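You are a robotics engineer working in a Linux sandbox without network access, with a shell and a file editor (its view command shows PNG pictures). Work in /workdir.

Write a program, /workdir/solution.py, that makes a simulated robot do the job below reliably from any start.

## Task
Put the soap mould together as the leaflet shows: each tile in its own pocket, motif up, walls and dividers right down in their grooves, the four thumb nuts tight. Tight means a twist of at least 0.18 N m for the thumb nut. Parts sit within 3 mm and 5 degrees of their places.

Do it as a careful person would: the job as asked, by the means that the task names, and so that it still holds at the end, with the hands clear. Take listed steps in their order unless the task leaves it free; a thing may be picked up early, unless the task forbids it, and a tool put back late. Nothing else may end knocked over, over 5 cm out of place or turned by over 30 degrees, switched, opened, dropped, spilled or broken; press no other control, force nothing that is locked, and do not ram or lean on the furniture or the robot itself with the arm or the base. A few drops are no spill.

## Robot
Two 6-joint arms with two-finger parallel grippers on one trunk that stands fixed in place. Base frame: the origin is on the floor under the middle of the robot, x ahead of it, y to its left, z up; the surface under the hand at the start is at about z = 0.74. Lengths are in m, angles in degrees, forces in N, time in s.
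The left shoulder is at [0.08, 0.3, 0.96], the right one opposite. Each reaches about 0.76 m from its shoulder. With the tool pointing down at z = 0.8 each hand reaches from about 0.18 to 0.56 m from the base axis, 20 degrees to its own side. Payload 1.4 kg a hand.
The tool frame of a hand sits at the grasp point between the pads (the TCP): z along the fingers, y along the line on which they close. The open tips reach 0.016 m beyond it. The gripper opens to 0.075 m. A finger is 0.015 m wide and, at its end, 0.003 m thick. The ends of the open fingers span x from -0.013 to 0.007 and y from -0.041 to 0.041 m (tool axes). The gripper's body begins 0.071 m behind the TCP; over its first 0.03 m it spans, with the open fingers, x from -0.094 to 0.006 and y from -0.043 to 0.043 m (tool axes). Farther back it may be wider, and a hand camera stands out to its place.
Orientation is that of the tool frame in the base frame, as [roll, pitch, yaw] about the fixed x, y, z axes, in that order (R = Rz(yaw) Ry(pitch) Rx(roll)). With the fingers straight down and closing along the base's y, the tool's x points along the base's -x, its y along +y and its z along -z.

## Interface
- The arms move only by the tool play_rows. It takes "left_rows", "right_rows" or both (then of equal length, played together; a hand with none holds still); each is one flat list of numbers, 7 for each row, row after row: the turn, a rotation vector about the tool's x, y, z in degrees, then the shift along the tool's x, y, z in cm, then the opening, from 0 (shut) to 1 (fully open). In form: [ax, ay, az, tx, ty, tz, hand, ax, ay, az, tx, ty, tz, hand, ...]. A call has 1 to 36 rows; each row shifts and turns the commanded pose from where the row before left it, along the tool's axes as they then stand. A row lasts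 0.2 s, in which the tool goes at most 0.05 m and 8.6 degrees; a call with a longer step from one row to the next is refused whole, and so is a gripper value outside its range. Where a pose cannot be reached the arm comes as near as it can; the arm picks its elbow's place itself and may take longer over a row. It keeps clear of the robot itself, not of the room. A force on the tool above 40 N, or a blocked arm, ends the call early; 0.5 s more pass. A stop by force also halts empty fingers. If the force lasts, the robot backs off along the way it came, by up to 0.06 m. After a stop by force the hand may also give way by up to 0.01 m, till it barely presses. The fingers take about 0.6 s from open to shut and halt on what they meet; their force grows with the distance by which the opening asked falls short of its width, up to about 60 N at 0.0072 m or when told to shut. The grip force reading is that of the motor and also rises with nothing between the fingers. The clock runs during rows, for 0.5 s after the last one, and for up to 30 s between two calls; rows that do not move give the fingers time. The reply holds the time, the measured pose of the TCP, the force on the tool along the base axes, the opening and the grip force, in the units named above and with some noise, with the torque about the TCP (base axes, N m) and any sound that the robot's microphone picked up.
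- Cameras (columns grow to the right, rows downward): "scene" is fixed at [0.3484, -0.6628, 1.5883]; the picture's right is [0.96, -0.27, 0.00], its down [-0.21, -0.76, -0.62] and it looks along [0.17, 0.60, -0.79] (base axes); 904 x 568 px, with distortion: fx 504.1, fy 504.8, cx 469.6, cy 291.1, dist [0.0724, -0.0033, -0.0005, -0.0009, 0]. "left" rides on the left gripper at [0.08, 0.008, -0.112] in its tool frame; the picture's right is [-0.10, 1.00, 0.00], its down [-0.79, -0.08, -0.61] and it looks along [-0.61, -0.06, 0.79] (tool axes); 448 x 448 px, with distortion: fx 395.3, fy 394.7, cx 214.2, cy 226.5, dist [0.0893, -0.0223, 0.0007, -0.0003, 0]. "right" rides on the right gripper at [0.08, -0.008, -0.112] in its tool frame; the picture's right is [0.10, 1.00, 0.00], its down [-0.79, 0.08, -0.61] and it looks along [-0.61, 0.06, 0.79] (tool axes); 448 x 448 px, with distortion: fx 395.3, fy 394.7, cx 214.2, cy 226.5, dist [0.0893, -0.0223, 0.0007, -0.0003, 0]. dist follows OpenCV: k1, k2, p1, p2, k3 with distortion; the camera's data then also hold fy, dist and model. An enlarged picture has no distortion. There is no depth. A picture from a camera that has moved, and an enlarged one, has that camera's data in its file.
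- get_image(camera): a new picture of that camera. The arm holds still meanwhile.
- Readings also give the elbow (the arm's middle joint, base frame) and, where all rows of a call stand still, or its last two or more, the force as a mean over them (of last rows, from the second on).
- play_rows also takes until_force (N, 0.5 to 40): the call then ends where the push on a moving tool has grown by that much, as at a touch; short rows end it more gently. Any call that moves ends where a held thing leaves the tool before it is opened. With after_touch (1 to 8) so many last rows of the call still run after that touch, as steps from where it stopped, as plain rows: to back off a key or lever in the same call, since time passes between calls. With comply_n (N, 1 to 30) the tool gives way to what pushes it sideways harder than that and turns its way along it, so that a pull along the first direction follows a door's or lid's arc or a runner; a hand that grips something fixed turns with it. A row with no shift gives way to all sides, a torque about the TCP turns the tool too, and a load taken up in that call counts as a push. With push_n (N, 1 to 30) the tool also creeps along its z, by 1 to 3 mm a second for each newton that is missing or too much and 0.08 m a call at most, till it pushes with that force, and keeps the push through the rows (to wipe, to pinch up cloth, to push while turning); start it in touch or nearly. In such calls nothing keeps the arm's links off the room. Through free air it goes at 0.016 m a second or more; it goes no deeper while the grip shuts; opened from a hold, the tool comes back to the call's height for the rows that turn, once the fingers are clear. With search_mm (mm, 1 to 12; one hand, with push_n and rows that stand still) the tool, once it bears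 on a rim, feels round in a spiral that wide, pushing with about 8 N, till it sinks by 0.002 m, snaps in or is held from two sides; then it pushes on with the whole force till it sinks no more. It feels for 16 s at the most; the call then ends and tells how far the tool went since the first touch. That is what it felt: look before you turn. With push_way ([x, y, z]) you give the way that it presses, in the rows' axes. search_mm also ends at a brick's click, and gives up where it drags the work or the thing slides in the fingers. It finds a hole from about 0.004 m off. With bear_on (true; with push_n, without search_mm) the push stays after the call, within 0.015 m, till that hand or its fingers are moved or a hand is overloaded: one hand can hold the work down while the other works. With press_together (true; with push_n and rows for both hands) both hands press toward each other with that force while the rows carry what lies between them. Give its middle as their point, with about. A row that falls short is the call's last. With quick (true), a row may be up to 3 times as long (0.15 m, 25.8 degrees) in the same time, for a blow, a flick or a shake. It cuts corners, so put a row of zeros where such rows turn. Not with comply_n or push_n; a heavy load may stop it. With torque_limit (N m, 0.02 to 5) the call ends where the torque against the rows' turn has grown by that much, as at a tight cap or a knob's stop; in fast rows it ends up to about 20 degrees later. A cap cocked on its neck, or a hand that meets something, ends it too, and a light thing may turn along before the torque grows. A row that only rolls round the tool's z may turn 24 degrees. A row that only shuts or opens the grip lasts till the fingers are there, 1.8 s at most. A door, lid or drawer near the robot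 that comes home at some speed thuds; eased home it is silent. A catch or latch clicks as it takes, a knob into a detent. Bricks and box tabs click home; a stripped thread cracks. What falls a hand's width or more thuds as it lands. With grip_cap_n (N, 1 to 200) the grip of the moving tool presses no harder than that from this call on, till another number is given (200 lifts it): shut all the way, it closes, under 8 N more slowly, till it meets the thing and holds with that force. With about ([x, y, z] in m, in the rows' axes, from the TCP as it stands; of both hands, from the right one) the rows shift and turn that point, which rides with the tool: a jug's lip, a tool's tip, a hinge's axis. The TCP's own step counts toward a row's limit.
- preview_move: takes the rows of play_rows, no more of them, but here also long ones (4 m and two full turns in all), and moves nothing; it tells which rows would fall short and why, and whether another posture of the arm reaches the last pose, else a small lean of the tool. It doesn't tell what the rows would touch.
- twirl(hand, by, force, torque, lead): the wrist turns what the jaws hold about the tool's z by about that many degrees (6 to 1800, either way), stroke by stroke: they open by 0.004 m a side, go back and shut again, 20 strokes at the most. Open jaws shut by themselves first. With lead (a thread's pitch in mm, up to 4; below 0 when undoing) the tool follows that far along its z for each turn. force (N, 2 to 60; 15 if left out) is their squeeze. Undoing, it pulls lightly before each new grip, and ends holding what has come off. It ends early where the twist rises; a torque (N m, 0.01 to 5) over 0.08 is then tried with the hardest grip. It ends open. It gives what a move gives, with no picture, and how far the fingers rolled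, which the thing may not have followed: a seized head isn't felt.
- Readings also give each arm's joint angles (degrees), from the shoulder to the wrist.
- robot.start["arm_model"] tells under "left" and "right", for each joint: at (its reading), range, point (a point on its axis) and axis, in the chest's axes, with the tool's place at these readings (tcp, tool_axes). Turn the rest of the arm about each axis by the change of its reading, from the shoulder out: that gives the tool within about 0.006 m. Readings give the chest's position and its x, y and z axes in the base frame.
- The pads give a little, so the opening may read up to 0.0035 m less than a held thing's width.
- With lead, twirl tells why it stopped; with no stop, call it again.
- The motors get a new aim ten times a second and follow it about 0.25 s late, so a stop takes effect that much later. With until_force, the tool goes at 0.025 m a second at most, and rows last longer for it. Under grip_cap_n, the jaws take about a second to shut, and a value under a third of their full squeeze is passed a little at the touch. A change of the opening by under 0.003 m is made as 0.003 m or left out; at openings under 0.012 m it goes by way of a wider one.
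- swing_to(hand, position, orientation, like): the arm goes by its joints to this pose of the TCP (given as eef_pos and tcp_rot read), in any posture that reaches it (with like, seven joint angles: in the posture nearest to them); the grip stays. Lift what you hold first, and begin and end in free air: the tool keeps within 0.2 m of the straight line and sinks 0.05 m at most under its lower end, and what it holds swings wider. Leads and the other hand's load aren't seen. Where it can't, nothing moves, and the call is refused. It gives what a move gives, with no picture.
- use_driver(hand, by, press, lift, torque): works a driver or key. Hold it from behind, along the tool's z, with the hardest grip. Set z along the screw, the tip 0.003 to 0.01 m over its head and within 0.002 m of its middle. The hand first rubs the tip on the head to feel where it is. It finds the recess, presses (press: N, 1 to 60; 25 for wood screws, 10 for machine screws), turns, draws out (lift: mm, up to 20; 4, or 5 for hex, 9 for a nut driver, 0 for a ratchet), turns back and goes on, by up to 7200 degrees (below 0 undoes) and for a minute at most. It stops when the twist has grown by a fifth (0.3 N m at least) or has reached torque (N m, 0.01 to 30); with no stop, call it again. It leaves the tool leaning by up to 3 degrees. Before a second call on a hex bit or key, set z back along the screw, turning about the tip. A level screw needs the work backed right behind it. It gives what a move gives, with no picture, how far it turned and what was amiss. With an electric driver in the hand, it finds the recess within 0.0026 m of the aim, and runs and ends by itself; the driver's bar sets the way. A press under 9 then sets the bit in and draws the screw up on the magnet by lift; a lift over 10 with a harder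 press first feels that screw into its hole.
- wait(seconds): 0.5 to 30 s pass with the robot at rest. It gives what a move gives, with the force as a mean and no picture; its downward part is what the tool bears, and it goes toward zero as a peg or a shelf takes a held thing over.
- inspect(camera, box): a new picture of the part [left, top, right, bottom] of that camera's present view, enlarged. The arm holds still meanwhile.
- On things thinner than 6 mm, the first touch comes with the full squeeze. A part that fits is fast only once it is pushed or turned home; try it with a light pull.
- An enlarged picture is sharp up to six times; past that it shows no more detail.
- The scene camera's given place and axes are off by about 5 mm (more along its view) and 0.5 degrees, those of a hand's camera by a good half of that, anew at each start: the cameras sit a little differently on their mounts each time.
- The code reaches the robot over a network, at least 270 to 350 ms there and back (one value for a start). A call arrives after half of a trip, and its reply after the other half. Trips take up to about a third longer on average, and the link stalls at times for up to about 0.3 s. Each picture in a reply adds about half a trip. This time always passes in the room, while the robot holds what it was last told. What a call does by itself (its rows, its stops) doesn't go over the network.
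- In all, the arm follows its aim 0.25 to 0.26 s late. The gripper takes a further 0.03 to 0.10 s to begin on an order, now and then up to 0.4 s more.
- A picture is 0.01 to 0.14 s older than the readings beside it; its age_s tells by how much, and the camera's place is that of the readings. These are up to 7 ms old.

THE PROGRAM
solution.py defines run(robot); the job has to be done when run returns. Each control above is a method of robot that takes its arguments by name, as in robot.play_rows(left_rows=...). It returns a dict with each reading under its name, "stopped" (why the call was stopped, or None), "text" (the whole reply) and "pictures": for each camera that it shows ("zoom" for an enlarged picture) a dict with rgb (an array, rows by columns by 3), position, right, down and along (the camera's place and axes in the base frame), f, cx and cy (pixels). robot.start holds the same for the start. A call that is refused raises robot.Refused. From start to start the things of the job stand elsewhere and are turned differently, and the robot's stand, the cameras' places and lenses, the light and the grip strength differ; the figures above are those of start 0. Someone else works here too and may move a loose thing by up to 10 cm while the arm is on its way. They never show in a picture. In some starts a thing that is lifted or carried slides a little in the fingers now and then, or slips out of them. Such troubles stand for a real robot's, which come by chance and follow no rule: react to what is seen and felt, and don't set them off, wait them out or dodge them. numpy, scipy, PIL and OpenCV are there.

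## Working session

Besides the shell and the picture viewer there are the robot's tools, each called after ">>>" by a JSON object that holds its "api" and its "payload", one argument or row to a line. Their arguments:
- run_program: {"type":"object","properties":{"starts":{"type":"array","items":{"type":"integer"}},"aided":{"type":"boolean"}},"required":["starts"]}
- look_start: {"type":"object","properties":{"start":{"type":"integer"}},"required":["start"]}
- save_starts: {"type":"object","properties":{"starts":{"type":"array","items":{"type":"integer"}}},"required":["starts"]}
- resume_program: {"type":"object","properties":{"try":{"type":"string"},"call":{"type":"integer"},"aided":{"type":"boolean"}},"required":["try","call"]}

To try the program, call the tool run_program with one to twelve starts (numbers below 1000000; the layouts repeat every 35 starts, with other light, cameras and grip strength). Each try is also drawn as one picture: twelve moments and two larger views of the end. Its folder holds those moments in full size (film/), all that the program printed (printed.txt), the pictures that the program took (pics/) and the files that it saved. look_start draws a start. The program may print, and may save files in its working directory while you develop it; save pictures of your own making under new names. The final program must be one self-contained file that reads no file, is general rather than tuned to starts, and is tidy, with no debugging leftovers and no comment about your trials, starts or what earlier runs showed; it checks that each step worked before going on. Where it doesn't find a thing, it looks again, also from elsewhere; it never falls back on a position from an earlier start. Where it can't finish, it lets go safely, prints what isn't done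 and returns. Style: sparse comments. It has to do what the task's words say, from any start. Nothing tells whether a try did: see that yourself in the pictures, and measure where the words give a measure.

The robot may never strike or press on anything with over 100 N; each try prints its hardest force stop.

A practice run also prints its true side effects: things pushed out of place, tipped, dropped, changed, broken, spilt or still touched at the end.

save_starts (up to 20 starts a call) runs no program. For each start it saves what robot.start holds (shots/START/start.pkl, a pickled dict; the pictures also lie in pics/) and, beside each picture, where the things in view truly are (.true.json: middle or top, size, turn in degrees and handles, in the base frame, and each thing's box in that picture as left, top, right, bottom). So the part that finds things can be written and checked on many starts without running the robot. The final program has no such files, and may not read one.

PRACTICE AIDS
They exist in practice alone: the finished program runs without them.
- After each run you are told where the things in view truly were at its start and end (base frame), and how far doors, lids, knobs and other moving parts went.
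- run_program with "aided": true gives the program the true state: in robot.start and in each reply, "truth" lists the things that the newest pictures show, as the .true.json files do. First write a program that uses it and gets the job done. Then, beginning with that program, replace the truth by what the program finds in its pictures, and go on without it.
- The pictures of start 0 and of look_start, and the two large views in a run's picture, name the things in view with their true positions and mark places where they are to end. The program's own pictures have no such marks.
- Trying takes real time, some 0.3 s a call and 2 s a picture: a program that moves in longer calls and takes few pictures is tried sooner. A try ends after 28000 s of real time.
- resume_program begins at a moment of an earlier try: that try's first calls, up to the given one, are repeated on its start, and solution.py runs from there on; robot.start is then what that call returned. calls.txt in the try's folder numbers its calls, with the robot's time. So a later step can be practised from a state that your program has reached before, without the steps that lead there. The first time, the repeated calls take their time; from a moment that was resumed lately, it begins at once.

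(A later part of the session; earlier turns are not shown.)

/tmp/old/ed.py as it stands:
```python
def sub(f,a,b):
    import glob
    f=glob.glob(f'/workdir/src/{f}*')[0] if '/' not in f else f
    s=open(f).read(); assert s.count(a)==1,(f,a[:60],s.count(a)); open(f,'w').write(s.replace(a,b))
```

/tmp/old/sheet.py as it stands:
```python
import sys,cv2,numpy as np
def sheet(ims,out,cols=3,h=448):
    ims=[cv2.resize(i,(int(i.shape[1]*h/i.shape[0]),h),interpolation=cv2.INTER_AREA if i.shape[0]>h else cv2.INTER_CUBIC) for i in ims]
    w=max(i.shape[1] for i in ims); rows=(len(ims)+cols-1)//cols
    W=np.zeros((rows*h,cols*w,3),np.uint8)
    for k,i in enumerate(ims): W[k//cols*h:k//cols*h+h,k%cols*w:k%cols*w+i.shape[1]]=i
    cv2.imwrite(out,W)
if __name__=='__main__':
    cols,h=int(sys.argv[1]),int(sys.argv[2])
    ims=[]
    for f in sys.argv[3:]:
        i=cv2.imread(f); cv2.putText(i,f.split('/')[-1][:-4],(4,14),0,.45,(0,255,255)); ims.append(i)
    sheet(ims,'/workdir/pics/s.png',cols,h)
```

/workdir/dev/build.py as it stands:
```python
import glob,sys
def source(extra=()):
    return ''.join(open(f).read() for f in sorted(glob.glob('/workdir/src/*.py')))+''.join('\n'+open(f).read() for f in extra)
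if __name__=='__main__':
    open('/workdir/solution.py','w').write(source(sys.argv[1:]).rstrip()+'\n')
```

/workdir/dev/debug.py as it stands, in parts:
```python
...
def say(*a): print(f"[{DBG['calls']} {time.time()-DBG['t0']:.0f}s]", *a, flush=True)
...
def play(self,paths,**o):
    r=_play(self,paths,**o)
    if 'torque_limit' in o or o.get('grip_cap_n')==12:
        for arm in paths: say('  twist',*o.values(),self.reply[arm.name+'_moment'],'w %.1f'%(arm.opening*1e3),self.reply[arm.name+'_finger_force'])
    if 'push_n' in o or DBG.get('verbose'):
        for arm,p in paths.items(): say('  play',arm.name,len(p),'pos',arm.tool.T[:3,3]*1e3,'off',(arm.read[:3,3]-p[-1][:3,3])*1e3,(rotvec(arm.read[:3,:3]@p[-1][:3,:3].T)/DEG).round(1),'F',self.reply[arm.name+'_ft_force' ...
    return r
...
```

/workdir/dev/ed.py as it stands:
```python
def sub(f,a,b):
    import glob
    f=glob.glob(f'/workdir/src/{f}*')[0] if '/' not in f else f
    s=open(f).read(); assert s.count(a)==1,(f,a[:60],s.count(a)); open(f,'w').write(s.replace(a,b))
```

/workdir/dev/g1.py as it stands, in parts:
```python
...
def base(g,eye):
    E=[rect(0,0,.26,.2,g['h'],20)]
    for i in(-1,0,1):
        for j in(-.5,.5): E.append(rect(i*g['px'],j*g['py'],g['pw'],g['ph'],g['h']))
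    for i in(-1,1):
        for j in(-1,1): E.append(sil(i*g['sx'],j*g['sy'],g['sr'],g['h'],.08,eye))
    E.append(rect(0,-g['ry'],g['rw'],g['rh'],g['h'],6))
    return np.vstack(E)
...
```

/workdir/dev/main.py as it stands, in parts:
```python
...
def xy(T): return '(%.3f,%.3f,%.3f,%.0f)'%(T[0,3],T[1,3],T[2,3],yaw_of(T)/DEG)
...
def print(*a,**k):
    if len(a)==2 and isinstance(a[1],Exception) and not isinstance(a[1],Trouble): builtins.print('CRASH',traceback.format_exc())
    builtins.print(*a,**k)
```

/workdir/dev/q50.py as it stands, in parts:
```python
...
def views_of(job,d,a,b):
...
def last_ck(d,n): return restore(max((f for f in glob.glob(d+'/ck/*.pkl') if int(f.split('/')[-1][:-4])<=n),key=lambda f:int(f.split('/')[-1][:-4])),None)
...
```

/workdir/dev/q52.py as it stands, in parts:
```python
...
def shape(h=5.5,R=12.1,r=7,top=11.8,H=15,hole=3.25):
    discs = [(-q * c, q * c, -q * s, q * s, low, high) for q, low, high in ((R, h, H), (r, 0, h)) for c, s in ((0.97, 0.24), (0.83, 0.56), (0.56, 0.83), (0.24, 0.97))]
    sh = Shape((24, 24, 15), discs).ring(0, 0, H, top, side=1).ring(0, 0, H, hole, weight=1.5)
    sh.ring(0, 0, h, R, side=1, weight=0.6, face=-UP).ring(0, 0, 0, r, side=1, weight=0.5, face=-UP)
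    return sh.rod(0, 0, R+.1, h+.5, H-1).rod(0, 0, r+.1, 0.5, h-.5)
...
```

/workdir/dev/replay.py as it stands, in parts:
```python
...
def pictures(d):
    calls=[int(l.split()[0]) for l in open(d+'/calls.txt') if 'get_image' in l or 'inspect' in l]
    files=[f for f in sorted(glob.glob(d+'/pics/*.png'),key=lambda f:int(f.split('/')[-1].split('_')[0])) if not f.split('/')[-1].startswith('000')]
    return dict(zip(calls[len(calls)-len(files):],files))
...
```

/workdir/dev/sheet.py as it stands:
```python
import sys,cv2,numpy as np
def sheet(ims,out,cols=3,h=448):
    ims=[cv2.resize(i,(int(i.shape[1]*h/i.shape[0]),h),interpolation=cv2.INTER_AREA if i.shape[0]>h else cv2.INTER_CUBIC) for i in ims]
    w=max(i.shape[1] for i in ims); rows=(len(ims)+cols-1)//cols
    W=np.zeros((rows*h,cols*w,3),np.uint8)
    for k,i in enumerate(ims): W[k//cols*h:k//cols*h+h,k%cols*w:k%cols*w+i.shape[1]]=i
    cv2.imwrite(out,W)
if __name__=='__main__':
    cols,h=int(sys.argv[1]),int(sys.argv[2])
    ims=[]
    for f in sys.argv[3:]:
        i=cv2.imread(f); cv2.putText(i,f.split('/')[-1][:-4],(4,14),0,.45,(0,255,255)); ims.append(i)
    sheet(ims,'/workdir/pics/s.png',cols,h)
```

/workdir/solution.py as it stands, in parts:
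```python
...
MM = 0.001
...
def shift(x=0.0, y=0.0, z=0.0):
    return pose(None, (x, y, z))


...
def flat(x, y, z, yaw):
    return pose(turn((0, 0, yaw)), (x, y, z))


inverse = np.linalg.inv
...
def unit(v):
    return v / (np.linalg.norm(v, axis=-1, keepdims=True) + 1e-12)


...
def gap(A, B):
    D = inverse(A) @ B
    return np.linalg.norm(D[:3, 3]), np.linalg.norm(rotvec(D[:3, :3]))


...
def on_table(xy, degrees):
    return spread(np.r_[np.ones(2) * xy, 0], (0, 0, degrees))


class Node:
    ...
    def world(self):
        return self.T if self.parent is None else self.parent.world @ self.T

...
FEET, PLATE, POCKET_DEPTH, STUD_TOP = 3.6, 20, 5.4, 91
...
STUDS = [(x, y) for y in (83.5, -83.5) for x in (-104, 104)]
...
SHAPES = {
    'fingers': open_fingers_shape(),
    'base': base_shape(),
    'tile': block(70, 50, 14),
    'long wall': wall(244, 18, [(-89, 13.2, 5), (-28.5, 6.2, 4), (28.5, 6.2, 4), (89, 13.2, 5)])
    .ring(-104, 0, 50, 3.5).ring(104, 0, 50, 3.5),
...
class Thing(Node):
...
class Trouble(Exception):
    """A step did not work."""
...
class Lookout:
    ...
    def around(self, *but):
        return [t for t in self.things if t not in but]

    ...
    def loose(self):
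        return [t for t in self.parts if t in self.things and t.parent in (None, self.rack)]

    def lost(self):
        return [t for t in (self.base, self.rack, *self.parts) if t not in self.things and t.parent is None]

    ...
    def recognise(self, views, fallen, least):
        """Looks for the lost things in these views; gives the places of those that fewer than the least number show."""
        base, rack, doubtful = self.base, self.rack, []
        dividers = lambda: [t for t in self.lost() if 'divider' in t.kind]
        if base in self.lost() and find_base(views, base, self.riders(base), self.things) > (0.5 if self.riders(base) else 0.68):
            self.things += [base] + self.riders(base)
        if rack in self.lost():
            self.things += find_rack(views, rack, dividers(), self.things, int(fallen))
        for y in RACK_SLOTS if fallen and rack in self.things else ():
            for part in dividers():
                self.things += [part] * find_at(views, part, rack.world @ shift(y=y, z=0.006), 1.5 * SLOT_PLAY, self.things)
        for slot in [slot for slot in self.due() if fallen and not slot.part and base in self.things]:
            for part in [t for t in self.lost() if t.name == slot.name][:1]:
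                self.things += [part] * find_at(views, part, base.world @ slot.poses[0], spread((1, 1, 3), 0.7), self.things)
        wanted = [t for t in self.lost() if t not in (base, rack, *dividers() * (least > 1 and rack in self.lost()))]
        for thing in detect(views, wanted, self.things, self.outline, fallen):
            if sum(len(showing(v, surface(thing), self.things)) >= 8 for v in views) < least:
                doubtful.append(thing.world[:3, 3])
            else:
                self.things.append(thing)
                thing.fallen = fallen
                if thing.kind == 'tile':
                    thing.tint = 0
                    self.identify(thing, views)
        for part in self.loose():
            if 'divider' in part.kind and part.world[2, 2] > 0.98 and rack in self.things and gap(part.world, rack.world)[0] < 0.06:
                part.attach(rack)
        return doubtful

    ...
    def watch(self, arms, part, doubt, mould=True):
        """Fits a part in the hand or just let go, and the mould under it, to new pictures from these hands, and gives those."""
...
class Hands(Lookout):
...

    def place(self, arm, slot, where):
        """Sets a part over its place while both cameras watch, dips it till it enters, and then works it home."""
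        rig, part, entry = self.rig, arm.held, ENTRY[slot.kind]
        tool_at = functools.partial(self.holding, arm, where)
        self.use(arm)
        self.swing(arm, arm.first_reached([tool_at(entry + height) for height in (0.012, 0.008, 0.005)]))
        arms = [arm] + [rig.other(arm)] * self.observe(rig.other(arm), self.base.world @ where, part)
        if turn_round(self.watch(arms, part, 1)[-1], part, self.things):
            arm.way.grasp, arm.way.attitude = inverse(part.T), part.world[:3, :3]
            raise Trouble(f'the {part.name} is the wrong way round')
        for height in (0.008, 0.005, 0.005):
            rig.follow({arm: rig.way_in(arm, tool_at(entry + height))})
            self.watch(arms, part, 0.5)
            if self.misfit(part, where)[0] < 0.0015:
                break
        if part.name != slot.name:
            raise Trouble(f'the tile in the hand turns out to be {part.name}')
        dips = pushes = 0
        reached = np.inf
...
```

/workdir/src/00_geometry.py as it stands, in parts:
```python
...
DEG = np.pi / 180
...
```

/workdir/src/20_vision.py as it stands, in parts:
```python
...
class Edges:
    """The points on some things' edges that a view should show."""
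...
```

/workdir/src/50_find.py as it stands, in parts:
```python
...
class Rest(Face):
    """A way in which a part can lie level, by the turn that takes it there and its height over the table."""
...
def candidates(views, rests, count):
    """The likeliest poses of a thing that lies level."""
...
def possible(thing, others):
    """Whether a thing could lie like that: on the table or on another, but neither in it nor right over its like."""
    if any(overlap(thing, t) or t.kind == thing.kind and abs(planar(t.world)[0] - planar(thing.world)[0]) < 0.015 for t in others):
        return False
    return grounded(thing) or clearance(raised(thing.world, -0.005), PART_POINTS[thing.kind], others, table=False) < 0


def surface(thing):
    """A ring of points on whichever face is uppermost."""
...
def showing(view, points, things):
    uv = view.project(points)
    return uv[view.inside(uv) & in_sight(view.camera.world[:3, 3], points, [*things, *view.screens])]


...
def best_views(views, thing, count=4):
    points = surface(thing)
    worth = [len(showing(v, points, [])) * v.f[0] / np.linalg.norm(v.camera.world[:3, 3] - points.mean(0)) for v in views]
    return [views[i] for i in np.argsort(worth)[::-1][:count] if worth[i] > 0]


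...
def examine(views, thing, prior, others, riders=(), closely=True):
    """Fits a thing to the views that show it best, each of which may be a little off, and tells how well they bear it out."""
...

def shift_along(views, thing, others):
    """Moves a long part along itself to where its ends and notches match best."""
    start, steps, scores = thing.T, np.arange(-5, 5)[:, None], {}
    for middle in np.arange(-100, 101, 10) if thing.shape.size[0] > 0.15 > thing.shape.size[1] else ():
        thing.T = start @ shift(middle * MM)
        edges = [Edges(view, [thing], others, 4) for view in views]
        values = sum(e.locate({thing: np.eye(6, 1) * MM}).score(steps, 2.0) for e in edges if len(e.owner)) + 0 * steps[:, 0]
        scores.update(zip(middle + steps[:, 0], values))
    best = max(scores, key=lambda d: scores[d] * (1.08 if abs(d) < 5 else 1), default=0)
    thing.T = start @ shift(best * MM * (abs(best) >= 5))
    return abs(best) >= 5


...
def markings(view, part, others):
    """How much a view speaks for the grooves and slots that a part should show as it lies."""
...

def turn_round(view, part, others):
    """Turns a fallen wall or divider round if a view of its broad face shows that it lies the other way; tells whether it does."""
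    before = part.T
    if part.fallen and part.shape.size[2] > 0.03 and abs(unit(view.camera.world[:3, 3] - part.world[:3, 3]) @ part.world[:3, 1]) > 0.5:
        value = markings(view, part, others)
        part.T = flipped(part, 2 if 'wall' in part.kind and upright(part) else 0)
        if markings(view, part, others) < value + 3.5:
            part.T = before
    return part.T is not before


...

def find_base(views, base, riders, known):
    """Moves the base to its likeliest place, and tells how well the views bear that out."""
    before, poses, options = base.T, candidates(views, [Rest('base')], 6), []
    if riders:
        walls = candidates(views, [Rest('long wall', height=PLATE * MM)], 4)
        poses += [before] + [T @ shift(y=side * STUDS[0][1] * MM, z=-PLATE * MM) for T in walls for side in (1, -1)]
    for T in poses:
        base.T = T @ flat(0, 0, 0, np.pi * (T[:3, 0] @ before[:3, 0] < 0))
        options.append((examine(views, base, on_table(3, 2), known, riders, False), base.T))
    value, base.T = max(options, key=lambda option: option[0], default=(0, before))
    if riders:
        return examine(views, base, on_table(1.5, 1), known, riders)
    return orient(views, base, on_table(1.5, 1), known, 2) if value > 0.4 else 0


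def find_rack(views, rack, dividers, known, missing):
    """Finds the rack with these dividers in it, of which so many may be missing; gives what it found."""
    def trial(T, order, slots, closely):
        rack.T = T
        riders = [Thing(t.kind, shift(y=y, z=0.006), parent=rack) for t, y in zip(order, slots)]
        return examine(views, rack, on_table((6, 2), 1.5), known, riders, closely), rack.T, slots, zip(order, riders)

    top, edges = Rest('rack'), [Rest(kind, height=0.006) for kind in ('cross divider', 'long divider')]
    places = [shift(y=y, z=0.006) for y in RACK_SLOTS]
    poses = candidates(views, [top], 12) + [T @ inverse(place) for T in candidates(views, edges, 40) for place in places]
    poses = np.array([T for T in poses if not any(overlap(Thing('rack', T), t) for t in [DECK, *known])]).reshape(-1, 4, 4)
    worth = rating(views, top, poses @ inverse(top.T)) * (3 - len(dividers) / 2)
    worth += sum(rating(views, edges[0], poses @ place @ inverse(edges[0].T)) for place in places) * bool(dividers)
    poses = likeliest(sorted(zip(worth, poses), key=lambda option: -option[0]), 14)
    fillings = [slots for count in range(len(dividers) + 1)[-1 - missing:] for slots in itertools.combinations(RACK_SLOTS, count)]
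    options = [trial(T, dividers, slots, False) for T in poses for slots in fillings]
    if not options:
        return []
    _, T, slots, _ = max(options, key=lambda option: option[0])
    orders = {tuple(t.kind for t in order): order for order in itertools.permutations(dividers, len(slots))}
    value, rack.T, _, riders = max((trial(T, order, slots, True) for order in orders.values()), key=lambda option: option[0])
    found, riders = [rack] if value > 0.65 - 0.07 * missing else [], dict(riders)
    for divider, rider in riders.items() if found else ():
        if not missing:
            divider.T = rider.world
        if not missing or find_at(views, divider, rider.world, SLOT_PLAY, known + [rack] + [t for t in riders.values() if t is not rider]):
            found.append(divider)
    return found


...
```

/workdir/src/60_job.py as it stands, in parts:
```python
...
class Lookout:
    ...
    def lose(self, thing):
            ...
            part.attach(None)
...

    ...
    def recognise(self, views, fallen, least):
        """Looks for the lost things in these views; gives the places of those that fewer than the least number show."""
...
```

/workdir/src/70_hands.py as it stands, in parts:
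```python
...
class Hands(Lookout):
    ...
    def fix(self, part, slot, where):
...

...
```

```bash
cd /workdir && grep -n -A32 '^class Thing' src/10_shapes.py; grep -n -A28 '^def leaflet' src/*.py | cut -d- -f3- ; sed -n '/^class Fit/,$p' src/20_vision.py
```

```text
168:class Thing(Node):
169-    def __init__(self, kind, T, name=None, parent=None):
170-        super().__init__(T, parent)
171-        self.kind, self.name, self.shape = kind, name or kind, SHAPES[kind]
172-        self.tint = self.handled = self.fallen = 0
173-
174-
175-DECK = Thing('deck', shift(z=TABLE))
176-
177-
178-def blocked(eye, points, boxes):
179-    """Which of the sight lines from the eye to the points pass through a box."""
180-    way = points - eye
181-    way = np.where(abs(way) < 1e-9, 1e-9, way)
182-    t = (boxes[None] - eye[None, None, :, None]) / way[:, None, :, None]
183-    enter = np.minimum(t[..., 0], t[..., 1]).max(2)
184-    leave = np.maximum(t[..., 0], t[..., 1]).min(2)
185-    return ((enter < leave) & (enter < 1) & (leave > 0)).any(1)
186-
187-
src/40_plan.py:401:def leaflet():
    return [
        [Slot(colour, x, y, PLATE - POCKET_DEPTH, 90, -90) for colour, (x, y) in sorted(POCKETS.items(), key=lambda p: abs(p[1][0]))],
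        [Slot('long wall', 0, y, PLATE, 180 * (y > 0)) for y in (83.5, -83.5)],
        [Slot('end wall', x, 0, PLATE, np.sign(x) * 90) for x in (89, -89)],
        [Slot('long divider', 0, 0, PLATE, 0, 180)],
        [Slot('cross divider', x, 0, PLATE, 90, -90) for x in (28.5, -28.5)],
        [Slot('bar', x, 0, PLATE + 50, 90, -90) for x in (104, -104)],
        [Slot('nut', x, y, STUD_TOP - ENTRY['nut'] / MM, *range(0, 360, 20)) for x, y in STUDS],
    ]


def nut_pose(nut, yaw, tilt):
    return tip_pose(yaw, tilt, nut.world[:3, 3] + UP * GRIPS['nut'][0] * MM, 0.006)


def strokes(arms, nut):
    """The arm and tilt that turn a nut farthest in one stroke; the headings at which strokes begin and end, and the hand comes down."""
    options = []
    for arm, tilt, bend in itertools.product(arms, np.array([0, 8, 15, 22, 30, 36]) * DEG, (8 * DEG, 14 * DEG)):
        yaws = np.angle(planar(nut.world)[0] - complex(*arm.foot[:2])) + np.arange(150, -150, -3) * DEG
        poses = np.array([nut_pose(nut, yaw, tilt) for yaw in yaws])
        q = arm.solve([poses, raised(poses, HOVER)])
        on, over = arm.ease(q)
        good = (on > 4 * DEG) & (q[0, :, 2] > STRAIGHTEST + bend) & off_deck(poses, 0.003)
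        for fine, run in itertools.groupby(range(len(yaws)), good.__getitem__):
            run = list(run)
            entry = max(run[:len(run) // 2 + 1], key=lambda i: min(over[i], 5 * DEG))
            if fine and len(run) > 10 and over[entry] > -2 * DEG:
class Fit:
    """Moves the frames in priors (frame: spread, or a root of its covariance) so that the things match the views."""

    def __init__(self, views, things, priors, others=(), spacing=5.0):
        self.views, self.things, self.others, self.spacing = views, list(things), list(others), spacing
        self.priors = {n: np.diag(p)[:, p > 0] if p.ndim == 1 else p for n, p in priors.items()}
        ends = np.cumsum([0] + [p.shape[1] for p in self.priors.values()])
        self.slices = {n: slice(a, b) for n, a, b in zip(self.priors, ends, ends[1:])}
        self.start = {n: n.T.copy() for n in self.priors}
        self.x = np.zeros(ends[-1])
        self.covariance = np.eye(len(self.x))
        self.edges = []

    def put(self, x):
        self.x = x
        for node, root in self.priors.items():
            node.T = self.start[node] @ from_twist(root @ x[self.slices[node]])

    def undo(self):
        self.put(0 * self.x)

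    def collect(self, things=None, views=None):
        edges = [Edges(view, things or self.things, self.things + self.others, self.spacing) for view in views or self.views]
        self.edges = [e for e in edges if len(e.owner)]

    def search(self, nodes=None, things=None, count=4000):
        """Tries poses from all over the prior, and closes in on the best of them."""
        nodes = nodes or list(self.priors)
        self.collect(things, [view for view in self.views if {*nodes} & {*view.camera.chain()}] if len(nodes) == 1 else None)
        if not self.edges:
            return self
        free = np.zeros(len(self.x), bool)
        for node in nodes:
            free[self.slices[node]] = True
        J = np.vstack([e.locate(self.priors).jacobian.reshape(-1, len(free)) for e in self.edges])[:, free]
        power, axes = np.linalg.eigh(2 * J.T @ J / len(J))
        reach = np.sqrt(np.maximum(power, 1e-9))
        tries = RNG.normal(size=(count, free.sum())) * 1.2 @ axes.T - self.x[free]
        tries[0] = 0
        for blur, keep in ((4.0, 60), (4.0, 40), (2.0, 25), (2.0, 15), (1.0, 8), (1.0, 1))[2 * (reach.max() < 5):]:
            steps = np.zeros((len(tries), len(free)))
            steps[:, free] = tries
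            value = sum(e.score(steps, blur) for e in self.edges) - 0.5 * ((self.x + steps) ** 2).sum(1)
            best, open_ = [], np.ones(len(tries), bool)
            while open_.any() and len(best) < keep:
                best.append(tries[np.where(open_, value, -np.inf).argmax()])
                open_ &= np.linalg.norm((tries - best[-1]) @ axes * reach, axis=1) > 0.5 * blur
            jitter = RNG.normal(size=(len(best), 1500 // len(best), free.sum())) * np.minimum(0.45 * blur / reach, 0.6)
            jitter[:, 0] = 0
            tries = (np.array(best)[:, None] + jitter @ axes.T).reshape(-1, free.sum())
        x = self.x.copy()
        x[free] += best[0]
        self.put(x)
        return self

    def refine(self, reaches=(3.0, 2.0, 1.5)):
        self.collect()
        for reach in reaches if self.edges else ():
            J = np.vstack([np.einsum('ni,nik->nk', e.locate(self.priors).normal, e.jacobian) for e in self.edges])
            offset = np.concatenate([e.measure(reach).offset for e in self.edges])
            trust = np.concatenate([e.weight * e.clear for e in self.edges]) / 0.6 ** 2
            step = np.zeros(len(self.x))
            for _ in range(4):
                w = trust / (1 + ((offset - J @ step) / (0.35 * reach)) ** 2) ** 2
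                H = J.T @ (J * w[:, None]) + np.eye(len(step))
                step = np.linalg.solve(H, J.T @ (w * offset) - self.x)
            self.covariance = np.linalg.inv(H)
            self.put(self.x + step)
        for e in self.edges:
            e.locate({}).measure(1.5)
        return self

    def support(self, *things, view=None):
        """The share of the expected edge points (of these things) that the pictures bear out, and their number."""
        found = total = 0.0
        for e in [e for e in self.edges if view in (None, e.view)]:
            w = e.weight * np.array([not things or t in things for t in e.things])[e.owner]
            found += w @ (np.minimum(e.clear / 0.4, 1) * np.exp(-0.5 * (e.offset / 0.8) ** 2))
            total += w.sum()
        return found / max(total, 1e-9), total

    def error(self, node):
        root, s = self.priors[node], self.slices[node]
        return root @ self.covariance[s, s] @ root.T
```

```bash
cd /workdir && cat > /tmp/e1.py <<'EOF'
from ed import sub
sub('10', """        self.kind, self.name, self.shape = kind, name or kind, SHAPES[kind]
        self.tint = self.handled = self.fallen = 0
""", """        self.become(kind, name)
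        self.tint = self.handled = self.fallen = 0

    def become(self, kind, name=None):
        self.kind, self.name, self.shape = kind, name or kind, SHAPES[kind]
""")
sub('50', '''def turn_round(view, part, others):''', '''def broadside(view, part):
    return abs(unit(view.camera.world[:3, 3] - part.world[:3, 3]) @ part.world[:3, 1]) > 0.5


def mistaken(view, part, twin, others):
    """Swaps the kinds of two dividers if a view of the first one shows the slots of the second; tells whether it does."""
    trials = [Thing(twin.kind, part.T @ shift(x * MM), parent=part.parent) for x in range(-9, 10)]
    best = max(trials, key=lambda trial: markings(view, trial, others))
    if broadside(view, part) and markings(view, best, others) > max(markings(view, part, others) + 6, 2):
        twin.become(part.kind)
        part.become(best.kind)
        part.T = best.T
    return part.T is best.T


def turn_round(view, part, others):''')
sub('50', '''part.shape.size[2] > 0.03 and abs(unit(view.camera.world[:3, 3] - part.world[:3, 3]) @ part.world[:3, 1]) > 0.5:''', '''part.shape.size[2] > 0.03 and broadside(view, part):''')
sub('50', '''def find_base(views, base, riders, known):
    """Moves the base to its likeliest place, and tells how well the views bear that out."""
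    before, poses, options = base.T, candidates(views, [Rest('base')], 6), []
    if riders:
        walls = candidates(views, [Rest('long wall', height=PLATE * MM)], 4)
        poses += [before] + [T @ shift(y=side * STUDS[0][1] * MM, z=-PLATE * MM) for T in walls for side in (1, -1)]
    for T in poses:
        base.T = T @ flat(0, 0, 0, np.pi * (T[:3, 0] @ before[:3, 0] < 0))
        options.append((examine(views, base, on_table(3, 2), known, riders, False), base.T))
''', '''def find_base(views, base, riders, known, within=np.inf):
    """Moves the base to its likeliest place within that distance, and tells how well the views bear that out."""
    before, poses, options = base.T, candidates(views, [Rest('base')], 6) + [base.T] * bool(riders), []
    for rider in {t.kind: t for t in riders if t.kind in ('long wall', 'bar')}.values():
        likes = candidates(views, [Rest(rider.kind, height=rider.T[2, 3])], 4)
        poses += [T @ flat(0, 0, 0, yaw) @ inverse(rider.T) for T in likes for yaw in (0, np.pi)]
    for T in [T for T in poses if gap(T, before)[0] < within]:
        base.T = T @ flat(0, 0, 0, np.pi * (T[:3, 0] @ before[:3, 0] < 0))
        shown = max(len(showing(view, surface(base), [])) for view in views)
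        options.append((examine(views, base, on_table(3, 2), known, riders, False) * min(shown / 10, 1), base.T))
''')
sub('50', '''    top, edges = Rest('rack'), [Rest(kind, height=0.006) for kind in ('cross divider', 'long divider')]
''', '''    def as_before(T, riders):
        return sum(offsets[t] @ T[:2, 1] * rider.T[1, 3] for t, rider in riders.items() if t.kind == 'long divider') / 0.04 ** 2

    offsets = {t: np.clip((t.T - rack.T)[:2, 3], -0.04, 0.04) for t in dividers}
    top, edges = Rest('rack'), [Rest(kind, height=0.006) for kind in ('cross divider', 'long divider')]
''')
sub('50', '''rack.T, slots, zip(order, riders)
''', '''rack.T, slots, dict(zip(order, riders))
''')
sub('50', '''    value, rack.T, _, riders = max((trial(T, order, slots, True) for order in orders.values()), key=lambda option: option[0])
    found, riders = [rack] if value > 0.65 - 0.07 * missing else [], dict(riders)
''', '''    options = [trial(T, order, slots, True) for order in orders.values()]
    value, rack.T, _, riders = max(options, key=lambda option: option[0] + 0.02 * as_before(option[1], option[3]))
    found = [rack] if value > 0.65 - 0.07 * missing else []
''')
sub('60', '''        if base in self.lost() and find_base(views, base, self.riders(base), self.things) > (0.5 if self.riders(base) else 0.68):
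            self.things += [base] + self.riders(base)
''', '''        if base in self.lost() and find_base(views, base, self.riders(base), self.things, 0.25) > (0.5 if self.riders(base) else 0.68):
            self.things += [base] + self.riders(base)
            self.things = self.around(*[t for t in self.loose() if t.fallen and t.parent is None and not possible(t, self.around(t))])
''')
sub('70', '''        if turn_round(self.watch(arms, part, 1)[-1], part, self.things):
            arm.way.grasp, arm.way.attitude = inverse(part.T), part.world[:3, :3]
            raise Trouble(f'the {part.name} is the wrong way round')
''', '''        self.vet(arm, self.watch(arms, part, 1)[-1])
''')
sub('70', '''    def place(self, arm, slot, where):''', '''    def vet(self, arm, view):
        """Makes sure by its grooves and slots that the part in the hand is the one that it was taken for, and the right way round."""
        part, crosses = arm.held, [t for t in self.parts if t.kind == 'cross divider']
        outer = max(crosses, key=lambda t: gap(t.world, self.rack.world)[0])
        if turn_round(view, part, self.things) or part.kind == 'long divider' and mistaken(view, part, outer, self.around(part)):
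            arm.way.grasp, arm.way.attitude = inverse(part.T), part.world[:3, :3]
            raise Trouble(f'the {part.name} in the hand does not suit its place')

    def place(self, arm, slot, where):''')
EOF
PYTHONPATH=dev python /tmp/e1.py && cat >> dev/main.py <<'EOF'
_mistaken=mistaken
def mistaken(view,part,twin,others):
    v=[markings(view,Thing(twin.kind,part.T@shift(x*MM),parent=part.parent),others) for x in range(-9,10)]
    say('  kind check: own %.1f other %.1f at %d broadside %s'%(markings(view,part,others),max(v),np.argmax(v)-9,broadside(view,part)))
    return _mistaken(view,part,twin,others)
EOF
echo "DBG['limit']=7000; DBG['until']=lambda job: sum(s.done for s in job.slots)>=13" > dev/o.py && python dev/build.py dev/debug.py dev/main.py dev/o.py && python -c "import ast;ast.parse(open('solution.py').read())"; grep -n "overlap\|def possible" src/50_find.py | head -20
```

```text
159:    poses = likeliest((option for option in found if not any(overlap(Thing(kind, option[1]), t, 0.3) for t in known)), count)
209:def overlap(a, b, share=0.06):
213:def possible(thing, others):
215:    if any(overlap(thing, t) or t.kind == thing.kind and abs(planar(t.world)[0] - planar(thing.world)[0]) < 0.015 for t in others):
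396:    poses = np.array([T for T in poses if not any(overlap(Thing('rack', T), t) for t in [DECK, *known])]).reshape(-1, 4, 4)
438:            if rolled or near_table(outline, T[None, :3, 3])[0] and not any(overlap(trial, t, 0.3) for t in known + found):
```

```bash
cd /workdir && cat > /tmp/e2.py <<'EOF'
from ed import sub
sub('60', '''        base, rack, doubtful = self.base, self.rack, []
''', '''        base, rack, before, doubtful = self.base, self.rack, self.base.T, []
''')
sub('60', '''not possible(t, self.around(t))])
''', '''not possible(t, self.around(t))])
        else:
            base.T = before
''')
sub('70', '''                stopped = rig.play({arm: turning(start, last, 13 * DEG)}, quick=True, grip_cap_n=12)
''', '''                stroke = turning(start, last, 13 * DEG)
                stopped = rig.play({arm: stroke[:1] * 2 + stroke}, quick=True, grip_cap_n=12)
''')
EOF
PYTHONPATH=dev python /tmp/e2.py && python dev/build.py dev/debug.py dev/main.py dev/o.py && grep -n -A8 "^def line" src/00_geometry.py
```

```text
86:def line(A, B, step, angle=6 * DEG):
87-    """Evenly spaced poses after A, up to B."""
88-    count = int(max(np.array(gap(A, B)) / (step, angle))) + 1
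89-    return [between(A, B, (i + 1) / count) for i in range(count)]
90-
91-
92-def downward(yaw, tilt=0.0, p=(0, 0, 0)):
93-    """A tool that points down, its camera looking towards yaw; tilt swings the fingers that way."""
94-    return pose(turn((0, 0, yaw)) @ turn((0, -tilt, 0)) @ np.diag([-1.0, 1.0, -1.0]), p)
```

>>> {"api": "resume_program", "payload": {
  "try": "063_start241",
  "call": 530
}}

```text
start 241: the program ran to its end; ended at 1176 s after 145 calls; force stops 0; side effects: none; picture: runs/064_start241/film.png
truly, at the start (base frame, m): mould base middle [0.552, -0.076, 0.786], turned -1.0 degrees; pink motif tile middle [0.447, -0.392, 0.747], turned -88.0 degrees; yellow motif tile middle [0.407, -0.554, 0.747], turned -60.0 degrees; teal motif tile middle [0.486, -0.294, 0.747], turned -75.0 degrees; purple motif tile middle [0.355, -0.272, 0.747], turned 59.0 degrees; orange motif tile middle [0.474, -0.462, 0.747], turned -86.0 degrees; blue motif tile middle [0.349, -0.414, 0.747], turned 122.0 degrees; long wall middle [0.339, 0.215, 0.765], turned -88.0 degrees; end wall middle [0.441, 0.174, 0.765], turned 80.0 degrees; cross divider middle [0.625, 0.131, 0.771], turned -91.0 degrees; clamp bar middle [0.598, -0.421, 0.745], turned -90.0 degrees; long wall middle [0.387, 0.168, 0.765], turned 90.0 degrees; end wall middle [0.502, 0.172, 0.765], turned -84.0 degrees; cross divider middle [0.665, 0.13, 0.771], turned -91.0 degrees; clamp bar middle [0.783, -0.386, 0.745], turned 90.0 degrees; long divider middle [0.585, 0.132, 0.771], turned -91.0 degrees
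truly, at the end (base frame, m): mould base middle [0.429, -0.032, 0.786], turned 2.0 degrees; pink motif tile middle [0.371, 0.004, 0.762], turned 2.0 degrees; yellow motif tile middle [0.427, 0.007, 0.762], turned 2.0 degrees; teal motif tile middle [0.485, 0.009, 0.762], turned 3.0 degrees; purple motif tile middle [0.374, -0.073, 0.762], turned -178.0 degrees; orange motif tile middle [0.43, -0.071, 0.762], turned 2.0 degrees; blue motif tile middle [0.488, -0.069, 0.762], turned -178.0 degrees; long wall middle [0.426, 0.051, 0.785], turned -178.0 degrees; end wall middle [0.519, -0.03, 0.785], turned 92.0 degrees; cross divider middle [0.458, -0.031, 0.785], turned -88.0 degrees; clamp bar middle [0.598, -0.421, 0.745], turned -90.0 degrees; long wall middle [0.433, -0.116, 0.785], turned 2.0 degrees; end wall middle [0.34, -0.036, 0.785], turned -87.0 degrees; cross divider middle [0.401, -0.033, 0.785], turned -88.0 degrees; clamp bar middle [0.783, -0.386, 0.745], turned 90.0 degrees; long divider middle [0.43, -0.032, 0.785], turned 2.0 degrees
 883s]    misfit [-0.2 -0.1  0.1  0.2  0.  -0.1] xy 0.2 z 0.0..0.1
[672 889s]    misfit [-0.1 -0.3  1.   0.2  0.  -0.1] xy 0.4 z 0.9..1.0
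[675 895s]  fit watch 0.77/1373 base 0.76/80 [0.5 0.3 0.  0.  0.  0. ] [ 0.4 -0.6  1.5  0.1  0.2 -0. ] [-0.2  0.2  0.5 -0.  -0.  -0. ]
[675 895s]    misfit [ 0.1  0.2  0.2 -0.1 -0.  -0.1] xy 0.3 z 0.2..0.3
[675 895s] stop
[675 895s] END 13 done; MB 182 cpu 34
                                                                                                                                                                                                                                                                                                                                                                                                                                                                                                                                                                                                                                                                                                                                                                                                                                                                                                                                                                                                                                                                                                                                                                                                                                                                                                                                                                                                                                                                                                                                                                                                                                                                                                                                                                                                                                                                                                                                                                                                                                                                                                                                                                                    .
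```

```bash
cd /workdir; grep -n -E '^\[[0-9]+ [0-9]+s\] (>|!!|STOPPED|  found|  kind)' runs/064_start241/printed.txt | cut -c1-200
```

```text
2:[530 591s] > recover
3:[530 591s] > draw_near long divider(0.587,0.255,0.746,93)
4:[530 591s] > pick left long divider(0.587,0.255,0.746,93) cost 0.4 lean 0 tilt 15 at 3 open 23
10:[544 603s] > place left slot long divider (0.000,0.000,0.020,180)
33:[548 620s]   kind check: own -14.4 other 3.5 at -9 broadside True
55:[548 620s] !! in place the cross divider in the hand does not suit its place
57:[548 620s] > recover
59:[550 627s] > put_down left (0.407,0.165,0.740,151) 
62:[556 637s] > draw_near long divider(0.500,0.242,0.746,93)
63:[556 637s] > pick left long divider(0.500,0.242,0.746,93) cost 0.4 lean 0 tilt 15 at 3 open 23
67:[569 647s] > place left slot long divider (0.000,0.000,0.020,180)
89:[573 662s]   kind check: own 11.5 other -6.3 at 8 broadside True
124:[592 694s] > pick left cross divider(0.407,0.165,0.740,151) cost 1.1 lean 0 tilt 20 at 23 open 23
126:[600 703s] > place left slot cross divider (-0.029,0.000,0.020,90)
134:[614 741s] STOPPED play_rows stopped in row 6 (left hand): the force on the tool changed by as much as was asked; the commanded pose now lies on the row's line, as far along as the tool got
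138:[617 750s] STOPPED play_rows stopped in row 4 (left hand): the force on the tool changed by as much as was asked; the commanded pose now lies on the row's line, as far along as the tool got
156:[635 826s] > draw_near cross divider(0.536,0.249,0.746,93)
157:[635 826s] > pick left cross divider(0.536,0.249,0.746,93) cost 1.3 lean 0 tilt 20 at 23 open 23
161:[649 840s] > place left slot cross divider (0.029,0.000,0.020,90)
```

```bash
cd /workdir && cat > /tmp/e3.py <<'EOF'
from ed import sub
sub('50', 'for x in range(-9, 10)]', 'for x in range(-11, 12)]')
sub('50', 'max(markings(view, part, others) + 6, 2)', 'max(markings(view, part, others) + 8, -1)')
EOF
PYTHONPATH=dev python /tmp/e3.py; cat dev/q50.py dev/replay.py dev/ck.py | head -120; ls runs/064_start241/pics | head -50 | tr '\n' ' '; ls runs/064_start241/ck
```

```text
from replay import *
def views_of(job,d,a,b):
    out=[]
    for arm in job.rig.arms: arm.held=None; arm.q=resting(40); arm.fix=np.eye(4); arm.take(arm.forward(arm.q))
    for n in [c for c in pictures(d) if a<c<=b]:
        f=pictures(d)[n]
        if 'scene' in f: continue
        if 'zoom' in f:
            prev=max(c for c in pictures(d) if c<n); cam=pictures(d)[prev][:-4].split('_')[-1]
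            arm,=stage(job,d,[prev]); p=json.load(open(f[:-3]+'json')); p['rgb']=cv2.imread(f)[...,::-1].copy()
            job.rig.picture=lambda cam,box=None: p
            v=job.rig.look(arm,[0,0,1,1]).frozen()
        else:
            arm,=stage(job,d,[n]); v=job.rig.look(arm).frozen()
        arm.q=resting(40); arm.take(arm.forward(arm.q)); v.call=n; v.zoom='zoom' in f; out.append(v)
    return out
def last_ck(d,n): return restore(max((f for f in glob.glob(d+'/ck/*.pkl') if int(f.split('/')[-1][:-4])<=n),key=lambda f:int(f.split('/')[-1][:-4])),None)
if __name__=='__main__':
    d='/workdir/runs/060_start237'
    for a,b in ((170,203),(209,263),(1158,1206)):
        job=last_ck(d,a); V=views_of(job,d,a,b)
        nut=min((t for t in job.parts if t.kind=='nut'),key=lambda t:gap(t.world,shift(.525,.427,.745))[0] if a>1000 else gap(t.world,shift(.47,.07,.745))[0])
        known=job.around(nut)
        for k in (3,6,10,16,22):
            views=V[:k][-20:]
            poses=brass_spots(views,known,3)
            for T in poses:
                t=Thing('nut',T); val=tumble(views,t,known)
                v2=examine(views,t,sliding(t,1.5,1),known)
                print(a,k,xy(T),'->',xy(t.T),'incl %.0f'%(np.arccos(t.T[2,2])/DEG),'%.2f %.2f'%(val,v2),'col %.2f'%shade(best_views(views,t),surface(t),'nut',known),len(best_views(views,t)),possible(t,known),'%.3f'%overhang(job.outline,(0,0),np.array([planar(t.world)[0]]),0))
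from ck import *
import re,functools
@functools.lru_cache(4)
def pictures(d):
    calls=[int(l.split()[0]) for l in open(d+'/calls.txt') if 'get_image' in l or 'inspect' in l]
    files=[f for f in sorted(glob.glob(d+'/pics/*.png'),key=lambda f:int(f.split('/')[-1].split('_')[0])) if not f.split('/')[-1].startswith('000')]
    return dict(zip(calls[len(calls)-len(files):],files))
@functools.lru_cache(4)
def mount(start,cam):
    st=pickle.load(open(f'/workdir/shots/{start%35}/start.pkl','rb'))
    r,pi,y=np.array(st[cam+'_tcp_rot'])*DEG; T0=pose(turn((0,0,y))@turn((0,pi,0))@turn((r,0,0)),st[cam+'_eef_pos'])
    return inverse(T0)@camera_pose(st['pictures'][cam])
def stage(job,d,calls):
    """Puts the arms where these calls' pictures were taken, and serves those pictures."""
    got={}
    for n in calls:
        f=pictures(d)[n]; cam=f[:-4].split('_')[-1]; p=json.load(open(f[:-3]+'json')); p['rgb']=cv2.imread(f)[...,::-1].copy(); got[cam]=p
        arm=getattr(job.rig,cam); read=camera_pose(p)@inverse(mount(int(d.split('start')[1]),cam)); arm.q=arm.backward(read)
        arm.fix=np.eye(4); arm.take(arm.forward(arm.q)); arm.opening=arm.width if arm.held else WIDEST
    job.rig.picture=lambda cam,box=None: got[cam]
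    return [getattr(job.rig,c) for c in got]
def first_watches(d):
    L=open(d+'/printed.txt').read().split('\n')
    for i,l in enumerate(L):
        m=re.match(r'\[(\d+) \d+s\] > place (\w+) slot ([\w ]+) \(',l)
        if m:
            for l2 in L[i+1:i+6]:
                if '!!' in l2: break
                w=re.match(r'\[(\d+) \d+s\]  fit watch ([\d.]+)',l2)
                if w:
                    n=int(w[1]); yield int(m[1]),m[3],[c for c in (n-1,n) if c in pictures(d)],float(w[2]); break
from core import *
exec(open('/workdir/dev/debug.py').read().replace('Fit.refine=refine','').replace('Rig.play=play',''))
def ck(run,start,n): return restore(f'/workdir/runs/{run}_start{start}/ck/{n}.pkl',None)
def xy(T): return '(%.3f,%.3f,%.3f,%.0f)'%(T[0,3],T[1,3],T[2,3],yaw_of(T)/DEG)
581_left.json 581_left.png 583_left.json 583_left.png 585_left.json 585_left.png 587_left.json 587_left.png 599_left.json 599_left.png 600_right.json 600_right.png 604_left.json 604_left.png 608_left.json 608_left.png 610_left.json 610_left.png 612_left.json 612_left.png 614_left.json 614_left.png 625_left.json 625_left.png 626_right.json 626_right.png 628_left.json 628_left.png 629_right.json 629_right.png 631_left.json 631_left.png 632_right.json 632_right.png 634_left.json 634_left.png 635_right.json 635_right.png 637_left.json 637_left.png 638_right.json 638_right.png 640_left.json 640_left.png 641_right.json 641_right.png 644_left.json 644_left.png 645_right.json 645_right.png 530.pkl
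544.pkl
550.pkl
556.pkl
569.pkl
592.pkl
600.pkl
635.pkl
649.pkl
675.pkl
```

```bash
cd /workdir/dev && cat > q60.py <<'EOF'
from q50 import *
d='/workdir/runs/064_start241'
job=last_ck(d,675); V=views_of(job,d,670,675)
print(len(V),xy(job.base.T))
true=job.base.T
for dx,dy,a in ((0.04,0.03,11),(-0.06,0.02,-25)):
    job.base.T=true@flat(dx,dy,0,a*DEG); job.lose(job.base)
    t=time.time(); job.recognise(V,True,2); print(job.base in job.things,xy(job.base.T),time.time()-t)
# with bars as riders (not there in truth)
bars=[p for p in job.parts if p.kind=='bar']
for p,s in zip(bars,job.steps[5]): job.fix(p,s,s.poses[0])
job.base.T=true@flat(0.04,0.03,0,0.2); job.lose(job.base); job.recognise(V,True,2); print(job.base in job.things,xy(job.base.T))
# rack
job=last_ck(d,530); V=views_of(job,d,530,540); print(len(V)); job.lose(job.rack); job.recognise(V,True,1)
print([(t.name,xy(t.world),t in job.things) for t in job.parts if 'divider' in t.kind])
EOF
python q60.py
```

```text
3 (0.438,-0.035,0.740,2)
False (0.477,-0.004,0.740,13) 5.533960580825806
False (0.377,-0.017,0.740,-23) 4.696961879730225
False (0.477,-0.004,0.740,13)
3
[('long divider', '(0.581,0.254,0.746,93)', True), ('cross divider', '(0.502,0.242,0.746,93)', True), ('cross divider', '(0.546,0.243,0.746,93)', False)]
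```

```bash
cd /workdir/dev && cat > q60.py <<'EOF'
from q50 import *
d='/workdir/runs/064_start241'
job=last_ck(d,675); V=views_of(job,d,670,675)
print([(v.call,pictures(d)[v.call][-14:]) for v in V],xy(job.base.T))
true=job.base.T; R=job.riders(job.base)
print('shown',[len(showing(v,surface(job.base),[])) for v in V])
job.lose(job.base)
print('true',examine(V,job.base,on_table(3,2),job.things,R,False),xy(job.base.T))
print([xy(T) for T in candidates(V,[Rest('base')],6)])
print([xy(T) for T in candidates(V,[Rest('long wall',height=.02)],4)])
for dx,dy,a in ((0.04,0.03,11),(-0.06,0.02,-25)):
    job.base.T=true@flat(dx,dy,0,a*DEG)
    print(find_base(V,job.base,R,job.things,.25),xy(job.base.T))
EOF
python q60.py; cd ..; python dev/sheet.py 3 400 runs/064_start241/pics/64{1_right,4_left,5_right}.png
```

```text
[(671, '/726_right.png'), (674, 's/729_left.png'), (675, '/730_right.png')] (0.438,-0.035,0.740,2)
shown [17, 12, 17]
true 0.7263898716633 (0.438,-0.035,0.740,2)
['(0.563,0.008,0.740,-178)', '(0.302,-0.057,0.740,3)', '(0.437,0.280,0.740,-177)', '(0.446,0.280,0.740,-178)', '(0.333,-0.085,0.740,-87)', '(0.487,0.211,0.740,-89)']
['(0.403,0.048,0.760,-178)', '(0.342,-0.122,0.760,-178)', '(0.490,0.050,0.760,2)', '(0.498,-0.116,0.760,2)']
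0.4531958008445755 (0.495,-0.033,0.740,2)
0.4548366794952055 (0.495,-0.033,0.740,2)
```

View /workdir/pics/s.png

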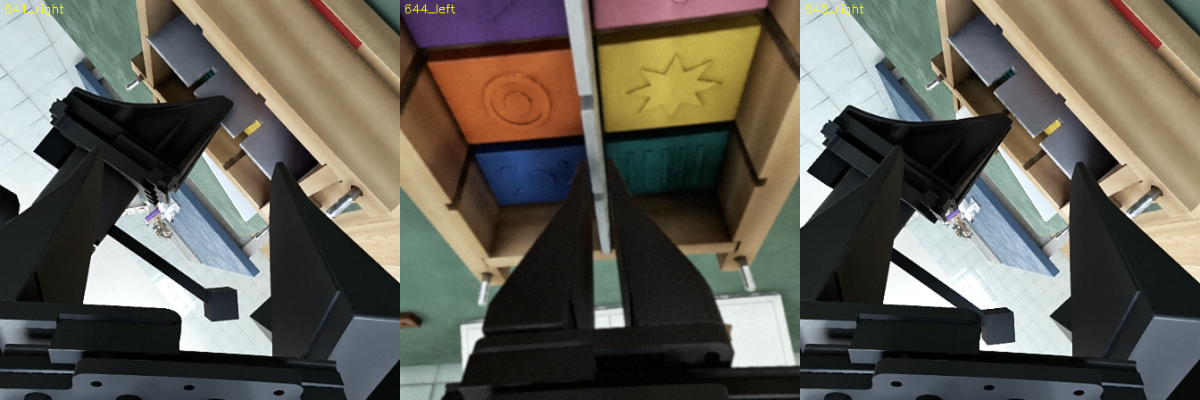

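```bash
cd /workdir && cat > /tmp/e4.py <<'EOF'
from ed import sub
sub('50', '''def shift_along(views, thing, others):
    """Moves a long part along itself to where its ends and notches match best."""''', '''def shift_along(views, thing, others, riders=()):
    """Moves a long part, or the base with what is on it, along itself to where its ends and notches match best."""''')
sub('50', '''if thing.shape.size[0] > 0.15 > thing.shape.size[1] else ():''', '''if riders or thing.shape.size[0] > 0.15 > thing.shape.size[1] else ():''')
sub('50', '''        edges = [Edges(view, [thing], others, 4) for view in views]''', '''        edges = [Edges(view, [thing, *riders], [*others, *riders], 4) for view in views]''')
sub('50', '''    if riders:
        return examine(views, base, on_table(1.5, 1), known, riders)
''', '''    if riders:
        shift_along(best_views(views, base), base, known, riders)
        return examine(views, base, on_table(1.5, 1), known, riders)
''')
EOF
PYTHONPATH=dev python /tmp/e4.py; sed -n '/^class Edges/,/^class Fit/p' src/20_vision.py; cd dev; time python q60.py
```

```text
class Edges:
    """The points on some things' edges that a view should show."""

    def __init__(self, view, things, others, spacing):
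        self.view = view
        eye, to_camera = view.camera.world[:3, 3], inverse(view.camera.world)
        solids = [(inverse(t.world), t.shape) for t in {*things, *others, *view.screens}]
        rows, owner = [np.zeros((0, 7))], []
        for k, thing in enumerate(things):
            W = thing.world
            local_eye = apply(inverse(W), eye)
            S = thing.shape.samples(local_eye)
            X = apply(to_camera @ W, S[:, :3])
            sight = unit(local_eye - S[:, :3])
            scale = view.f[0] / np.maximum(X[:, 2], 1e-3)
            across = np.cross(S[:, 3:6], sight)
            along = np.linalg.norm(across, axis=1) * scale
            facing = np.c_[(S[:, 6:9] * sight).sum(1), (S[:, 9:12] * sight).sum(1)]
            keep = (X[:, 2] > 0.03) & (S[:, 16] < S[:, 17] * along / spacing) & (S[:, 15] * along > 1.2)
            keep &= (facing.max(1) > -0.1) & view.inside(view.pixels(X))
            S, facing, scale = S[keep], facing[keep], scale[keep]
            faint = ((facing > 0) & (facing * S[:, 12:14] * scale[:, None] < 3) & (S[:, 12:14] < 0.09)).any(1)
            faint |= (facing.min(1) > 0) & ('divider' in thing.kind)
            probe = apply(W, S[:, :3] + 0.25 * MM * (S[:, 6:9] + S[:, 9:12]))
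            seen = probe[:, 2] > TABLE - 0.02
            for to_local, solid in solids:
                local, origin = apply(to_local, probe), apply(to_local, eye)
                near = np.flatnonzero(seen & blocked(origin, local, solid.hull))
                seen[near[blocked(origin, local[near], solid.boxes)]] = False
            weight = S[:, 14] * np.where(faint, 0.25, 1)
            rows.append(np.c_[S[:, :6], weight][seen])
            owner += [k] * int(seen.sum())
        rows = np.vstack(rows)
        self.things, self.owner = things, np.array(owner, int)
        self.local, self.tangent, self.weight = rows[:, :3], rows[:, 3:6], rows[:, 6]

    def locate(self, priors):
        """Their pixels, their normals in the picture, and how the pixels move with the free frames."""
        view, C = self.view, self.view.camera.world
        W = np.array([t.world for t in self.things])[self.owner]
        X = np.einsum('nij,nj->ni', W[:, :3, :3], self.local) + W[:, :3, 3]
        Xc = apply(inverse(C), X)
        self.uv = view.pixels(Xc)
        lens = np.zeros((len(X), 2, 3))
        lens[:, 0, 0] = lens[:, 1, 1] = 1
        lens[:, :, 2] = -Xc[:, :2] / Xc[:, 2:]
        lens = (lens * (view.f[0] / Xc[:, 2, None, None])) @ C[:3, :3].T
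        t = unit(np.einsum('nij,njk,nk->ni', lens, W[:, :3, :3], self.tangent))
        self.normal = np.c_[-t[:, 1], t[:, 0]]
        blocks = []
        for node, root in priors.items():
            sign = np.array([node in t.chain() for t in self.things])[self.owner] - 1.0 * (node in view.camera.chain())
            N = node.world
            motion = np.concatenate([lens, np.cross((X - N[:3, 3])[:, None], lens)], 2)
            blocks.append(sign[:, None, None] * (motion @ (np.kron(np.eye(2), N[:3, :3]) @ root)))
        self.jacobian = np.concatenate(blocks, 2) if blocks else np.zeros((len(X), 2, 0))
        return self

    def score(self, steps, blur):
        maps = self.view.edge_maps(blur)
        pick = slice(None, None, 1 + len(self.uv) * len(steps) // 1000000)
        layer = np.round(np.arctan2(self.normal[pick, 1], self.normal[pick, 0]) / np.pi * DIRECTIONS).astype(int)
        J, steps = self.jacobian[pick].astype(np.float32), steps.astype(np.float32)
        u, v = (np.clip(self.uv[pick, i, None].astype(np.float32) + 1.5 + J[:, i] @ steps.T, 0, self.view.size[i] + 1)
                .astype(np.int32) for i in (0, 1))
        return (self.weight[pick] * pick.step / 100).astype(np.float32) @ maps[layer[:, None] % DIRECTIONS, v, u]

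    def measure(self, reach):
        """The offset of the picture's edge from each point along its normal, and how clear that edge is."""
        s = np.arange(-reach - 1, reach + 1.1, 0.5)
        grid = (self.uv[:, None] + self.normal[:, None] * s[:, None]).astype(np.float32)
        gx, gy = (cv2.remap(g, grid[..., 0], grid[..., 1], cv2.INTER_CUBIC) / 128 for g in self.view.slopes)
        nx, ny = self.normal.T[:, :, None, None]
        across, along = (np.linalg.norm(g, axis=2) for g in (gx * nx + gy * ny, gy * nx - gx * ny))
        a, b, c = across[:, :-2], across[:, 1:-1], across[:, 2:]
        clear = np.clip(b - 1.5 * along[:, 1:-1] - 0.5 * across.min(1, keepdims=True), 0, None)
        clear = clear / (clear + 2.5) * ((b >= a) & (b > c))
        i = np.arange(len(b)), (clear * np.exp(-0.5 * (s[1:-1] / reach) ** 2 * 2)).argmax(1)
        self.offset = s[1:-1][i[1]] + 0.25 * np.clip((a[i] - c[i]) / np.minimum(a[i] - 2 * b[i] + c[i], -1e-6), -2, 2)
        self.clear = clear[i] * self.view.inside(self.uv + self.normal * self.offset[:, None], 2)
        return self


class Fit:
[(671, '/726_right.png'), (674, 's/729_left.png'), (675, '/730_right.png')] (0.438,-0.035,0.740,2)
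shown [17, 12, 17]
true 0.7263898716633 (0.438,-0.035,0.740,2)
['(0.563,0.008,0.740,-178)', '(0.302,-0.057,0.740,3)', '(0.437,0.280,0.740,-177)', '(0.446,0.280,0.740,-178)', '(0.333,-0.085,0.740,-87)', '(0.487,0.211,0.740,-89)']
['(0.403,0.048,0.760,-178)', '(0.342,-0.122,0.760,-178)', '(0.490,0.050,0.760,2)', '(0.498,-0.116,0.760,2)']
0.7289160148738818 (0.438,-0.035,0.740,2)
0.7276328551138667 (0.438,-0.035,0.740,2)
real	0m16.257s
user	0m23.686s
sys	0m0.056s
```

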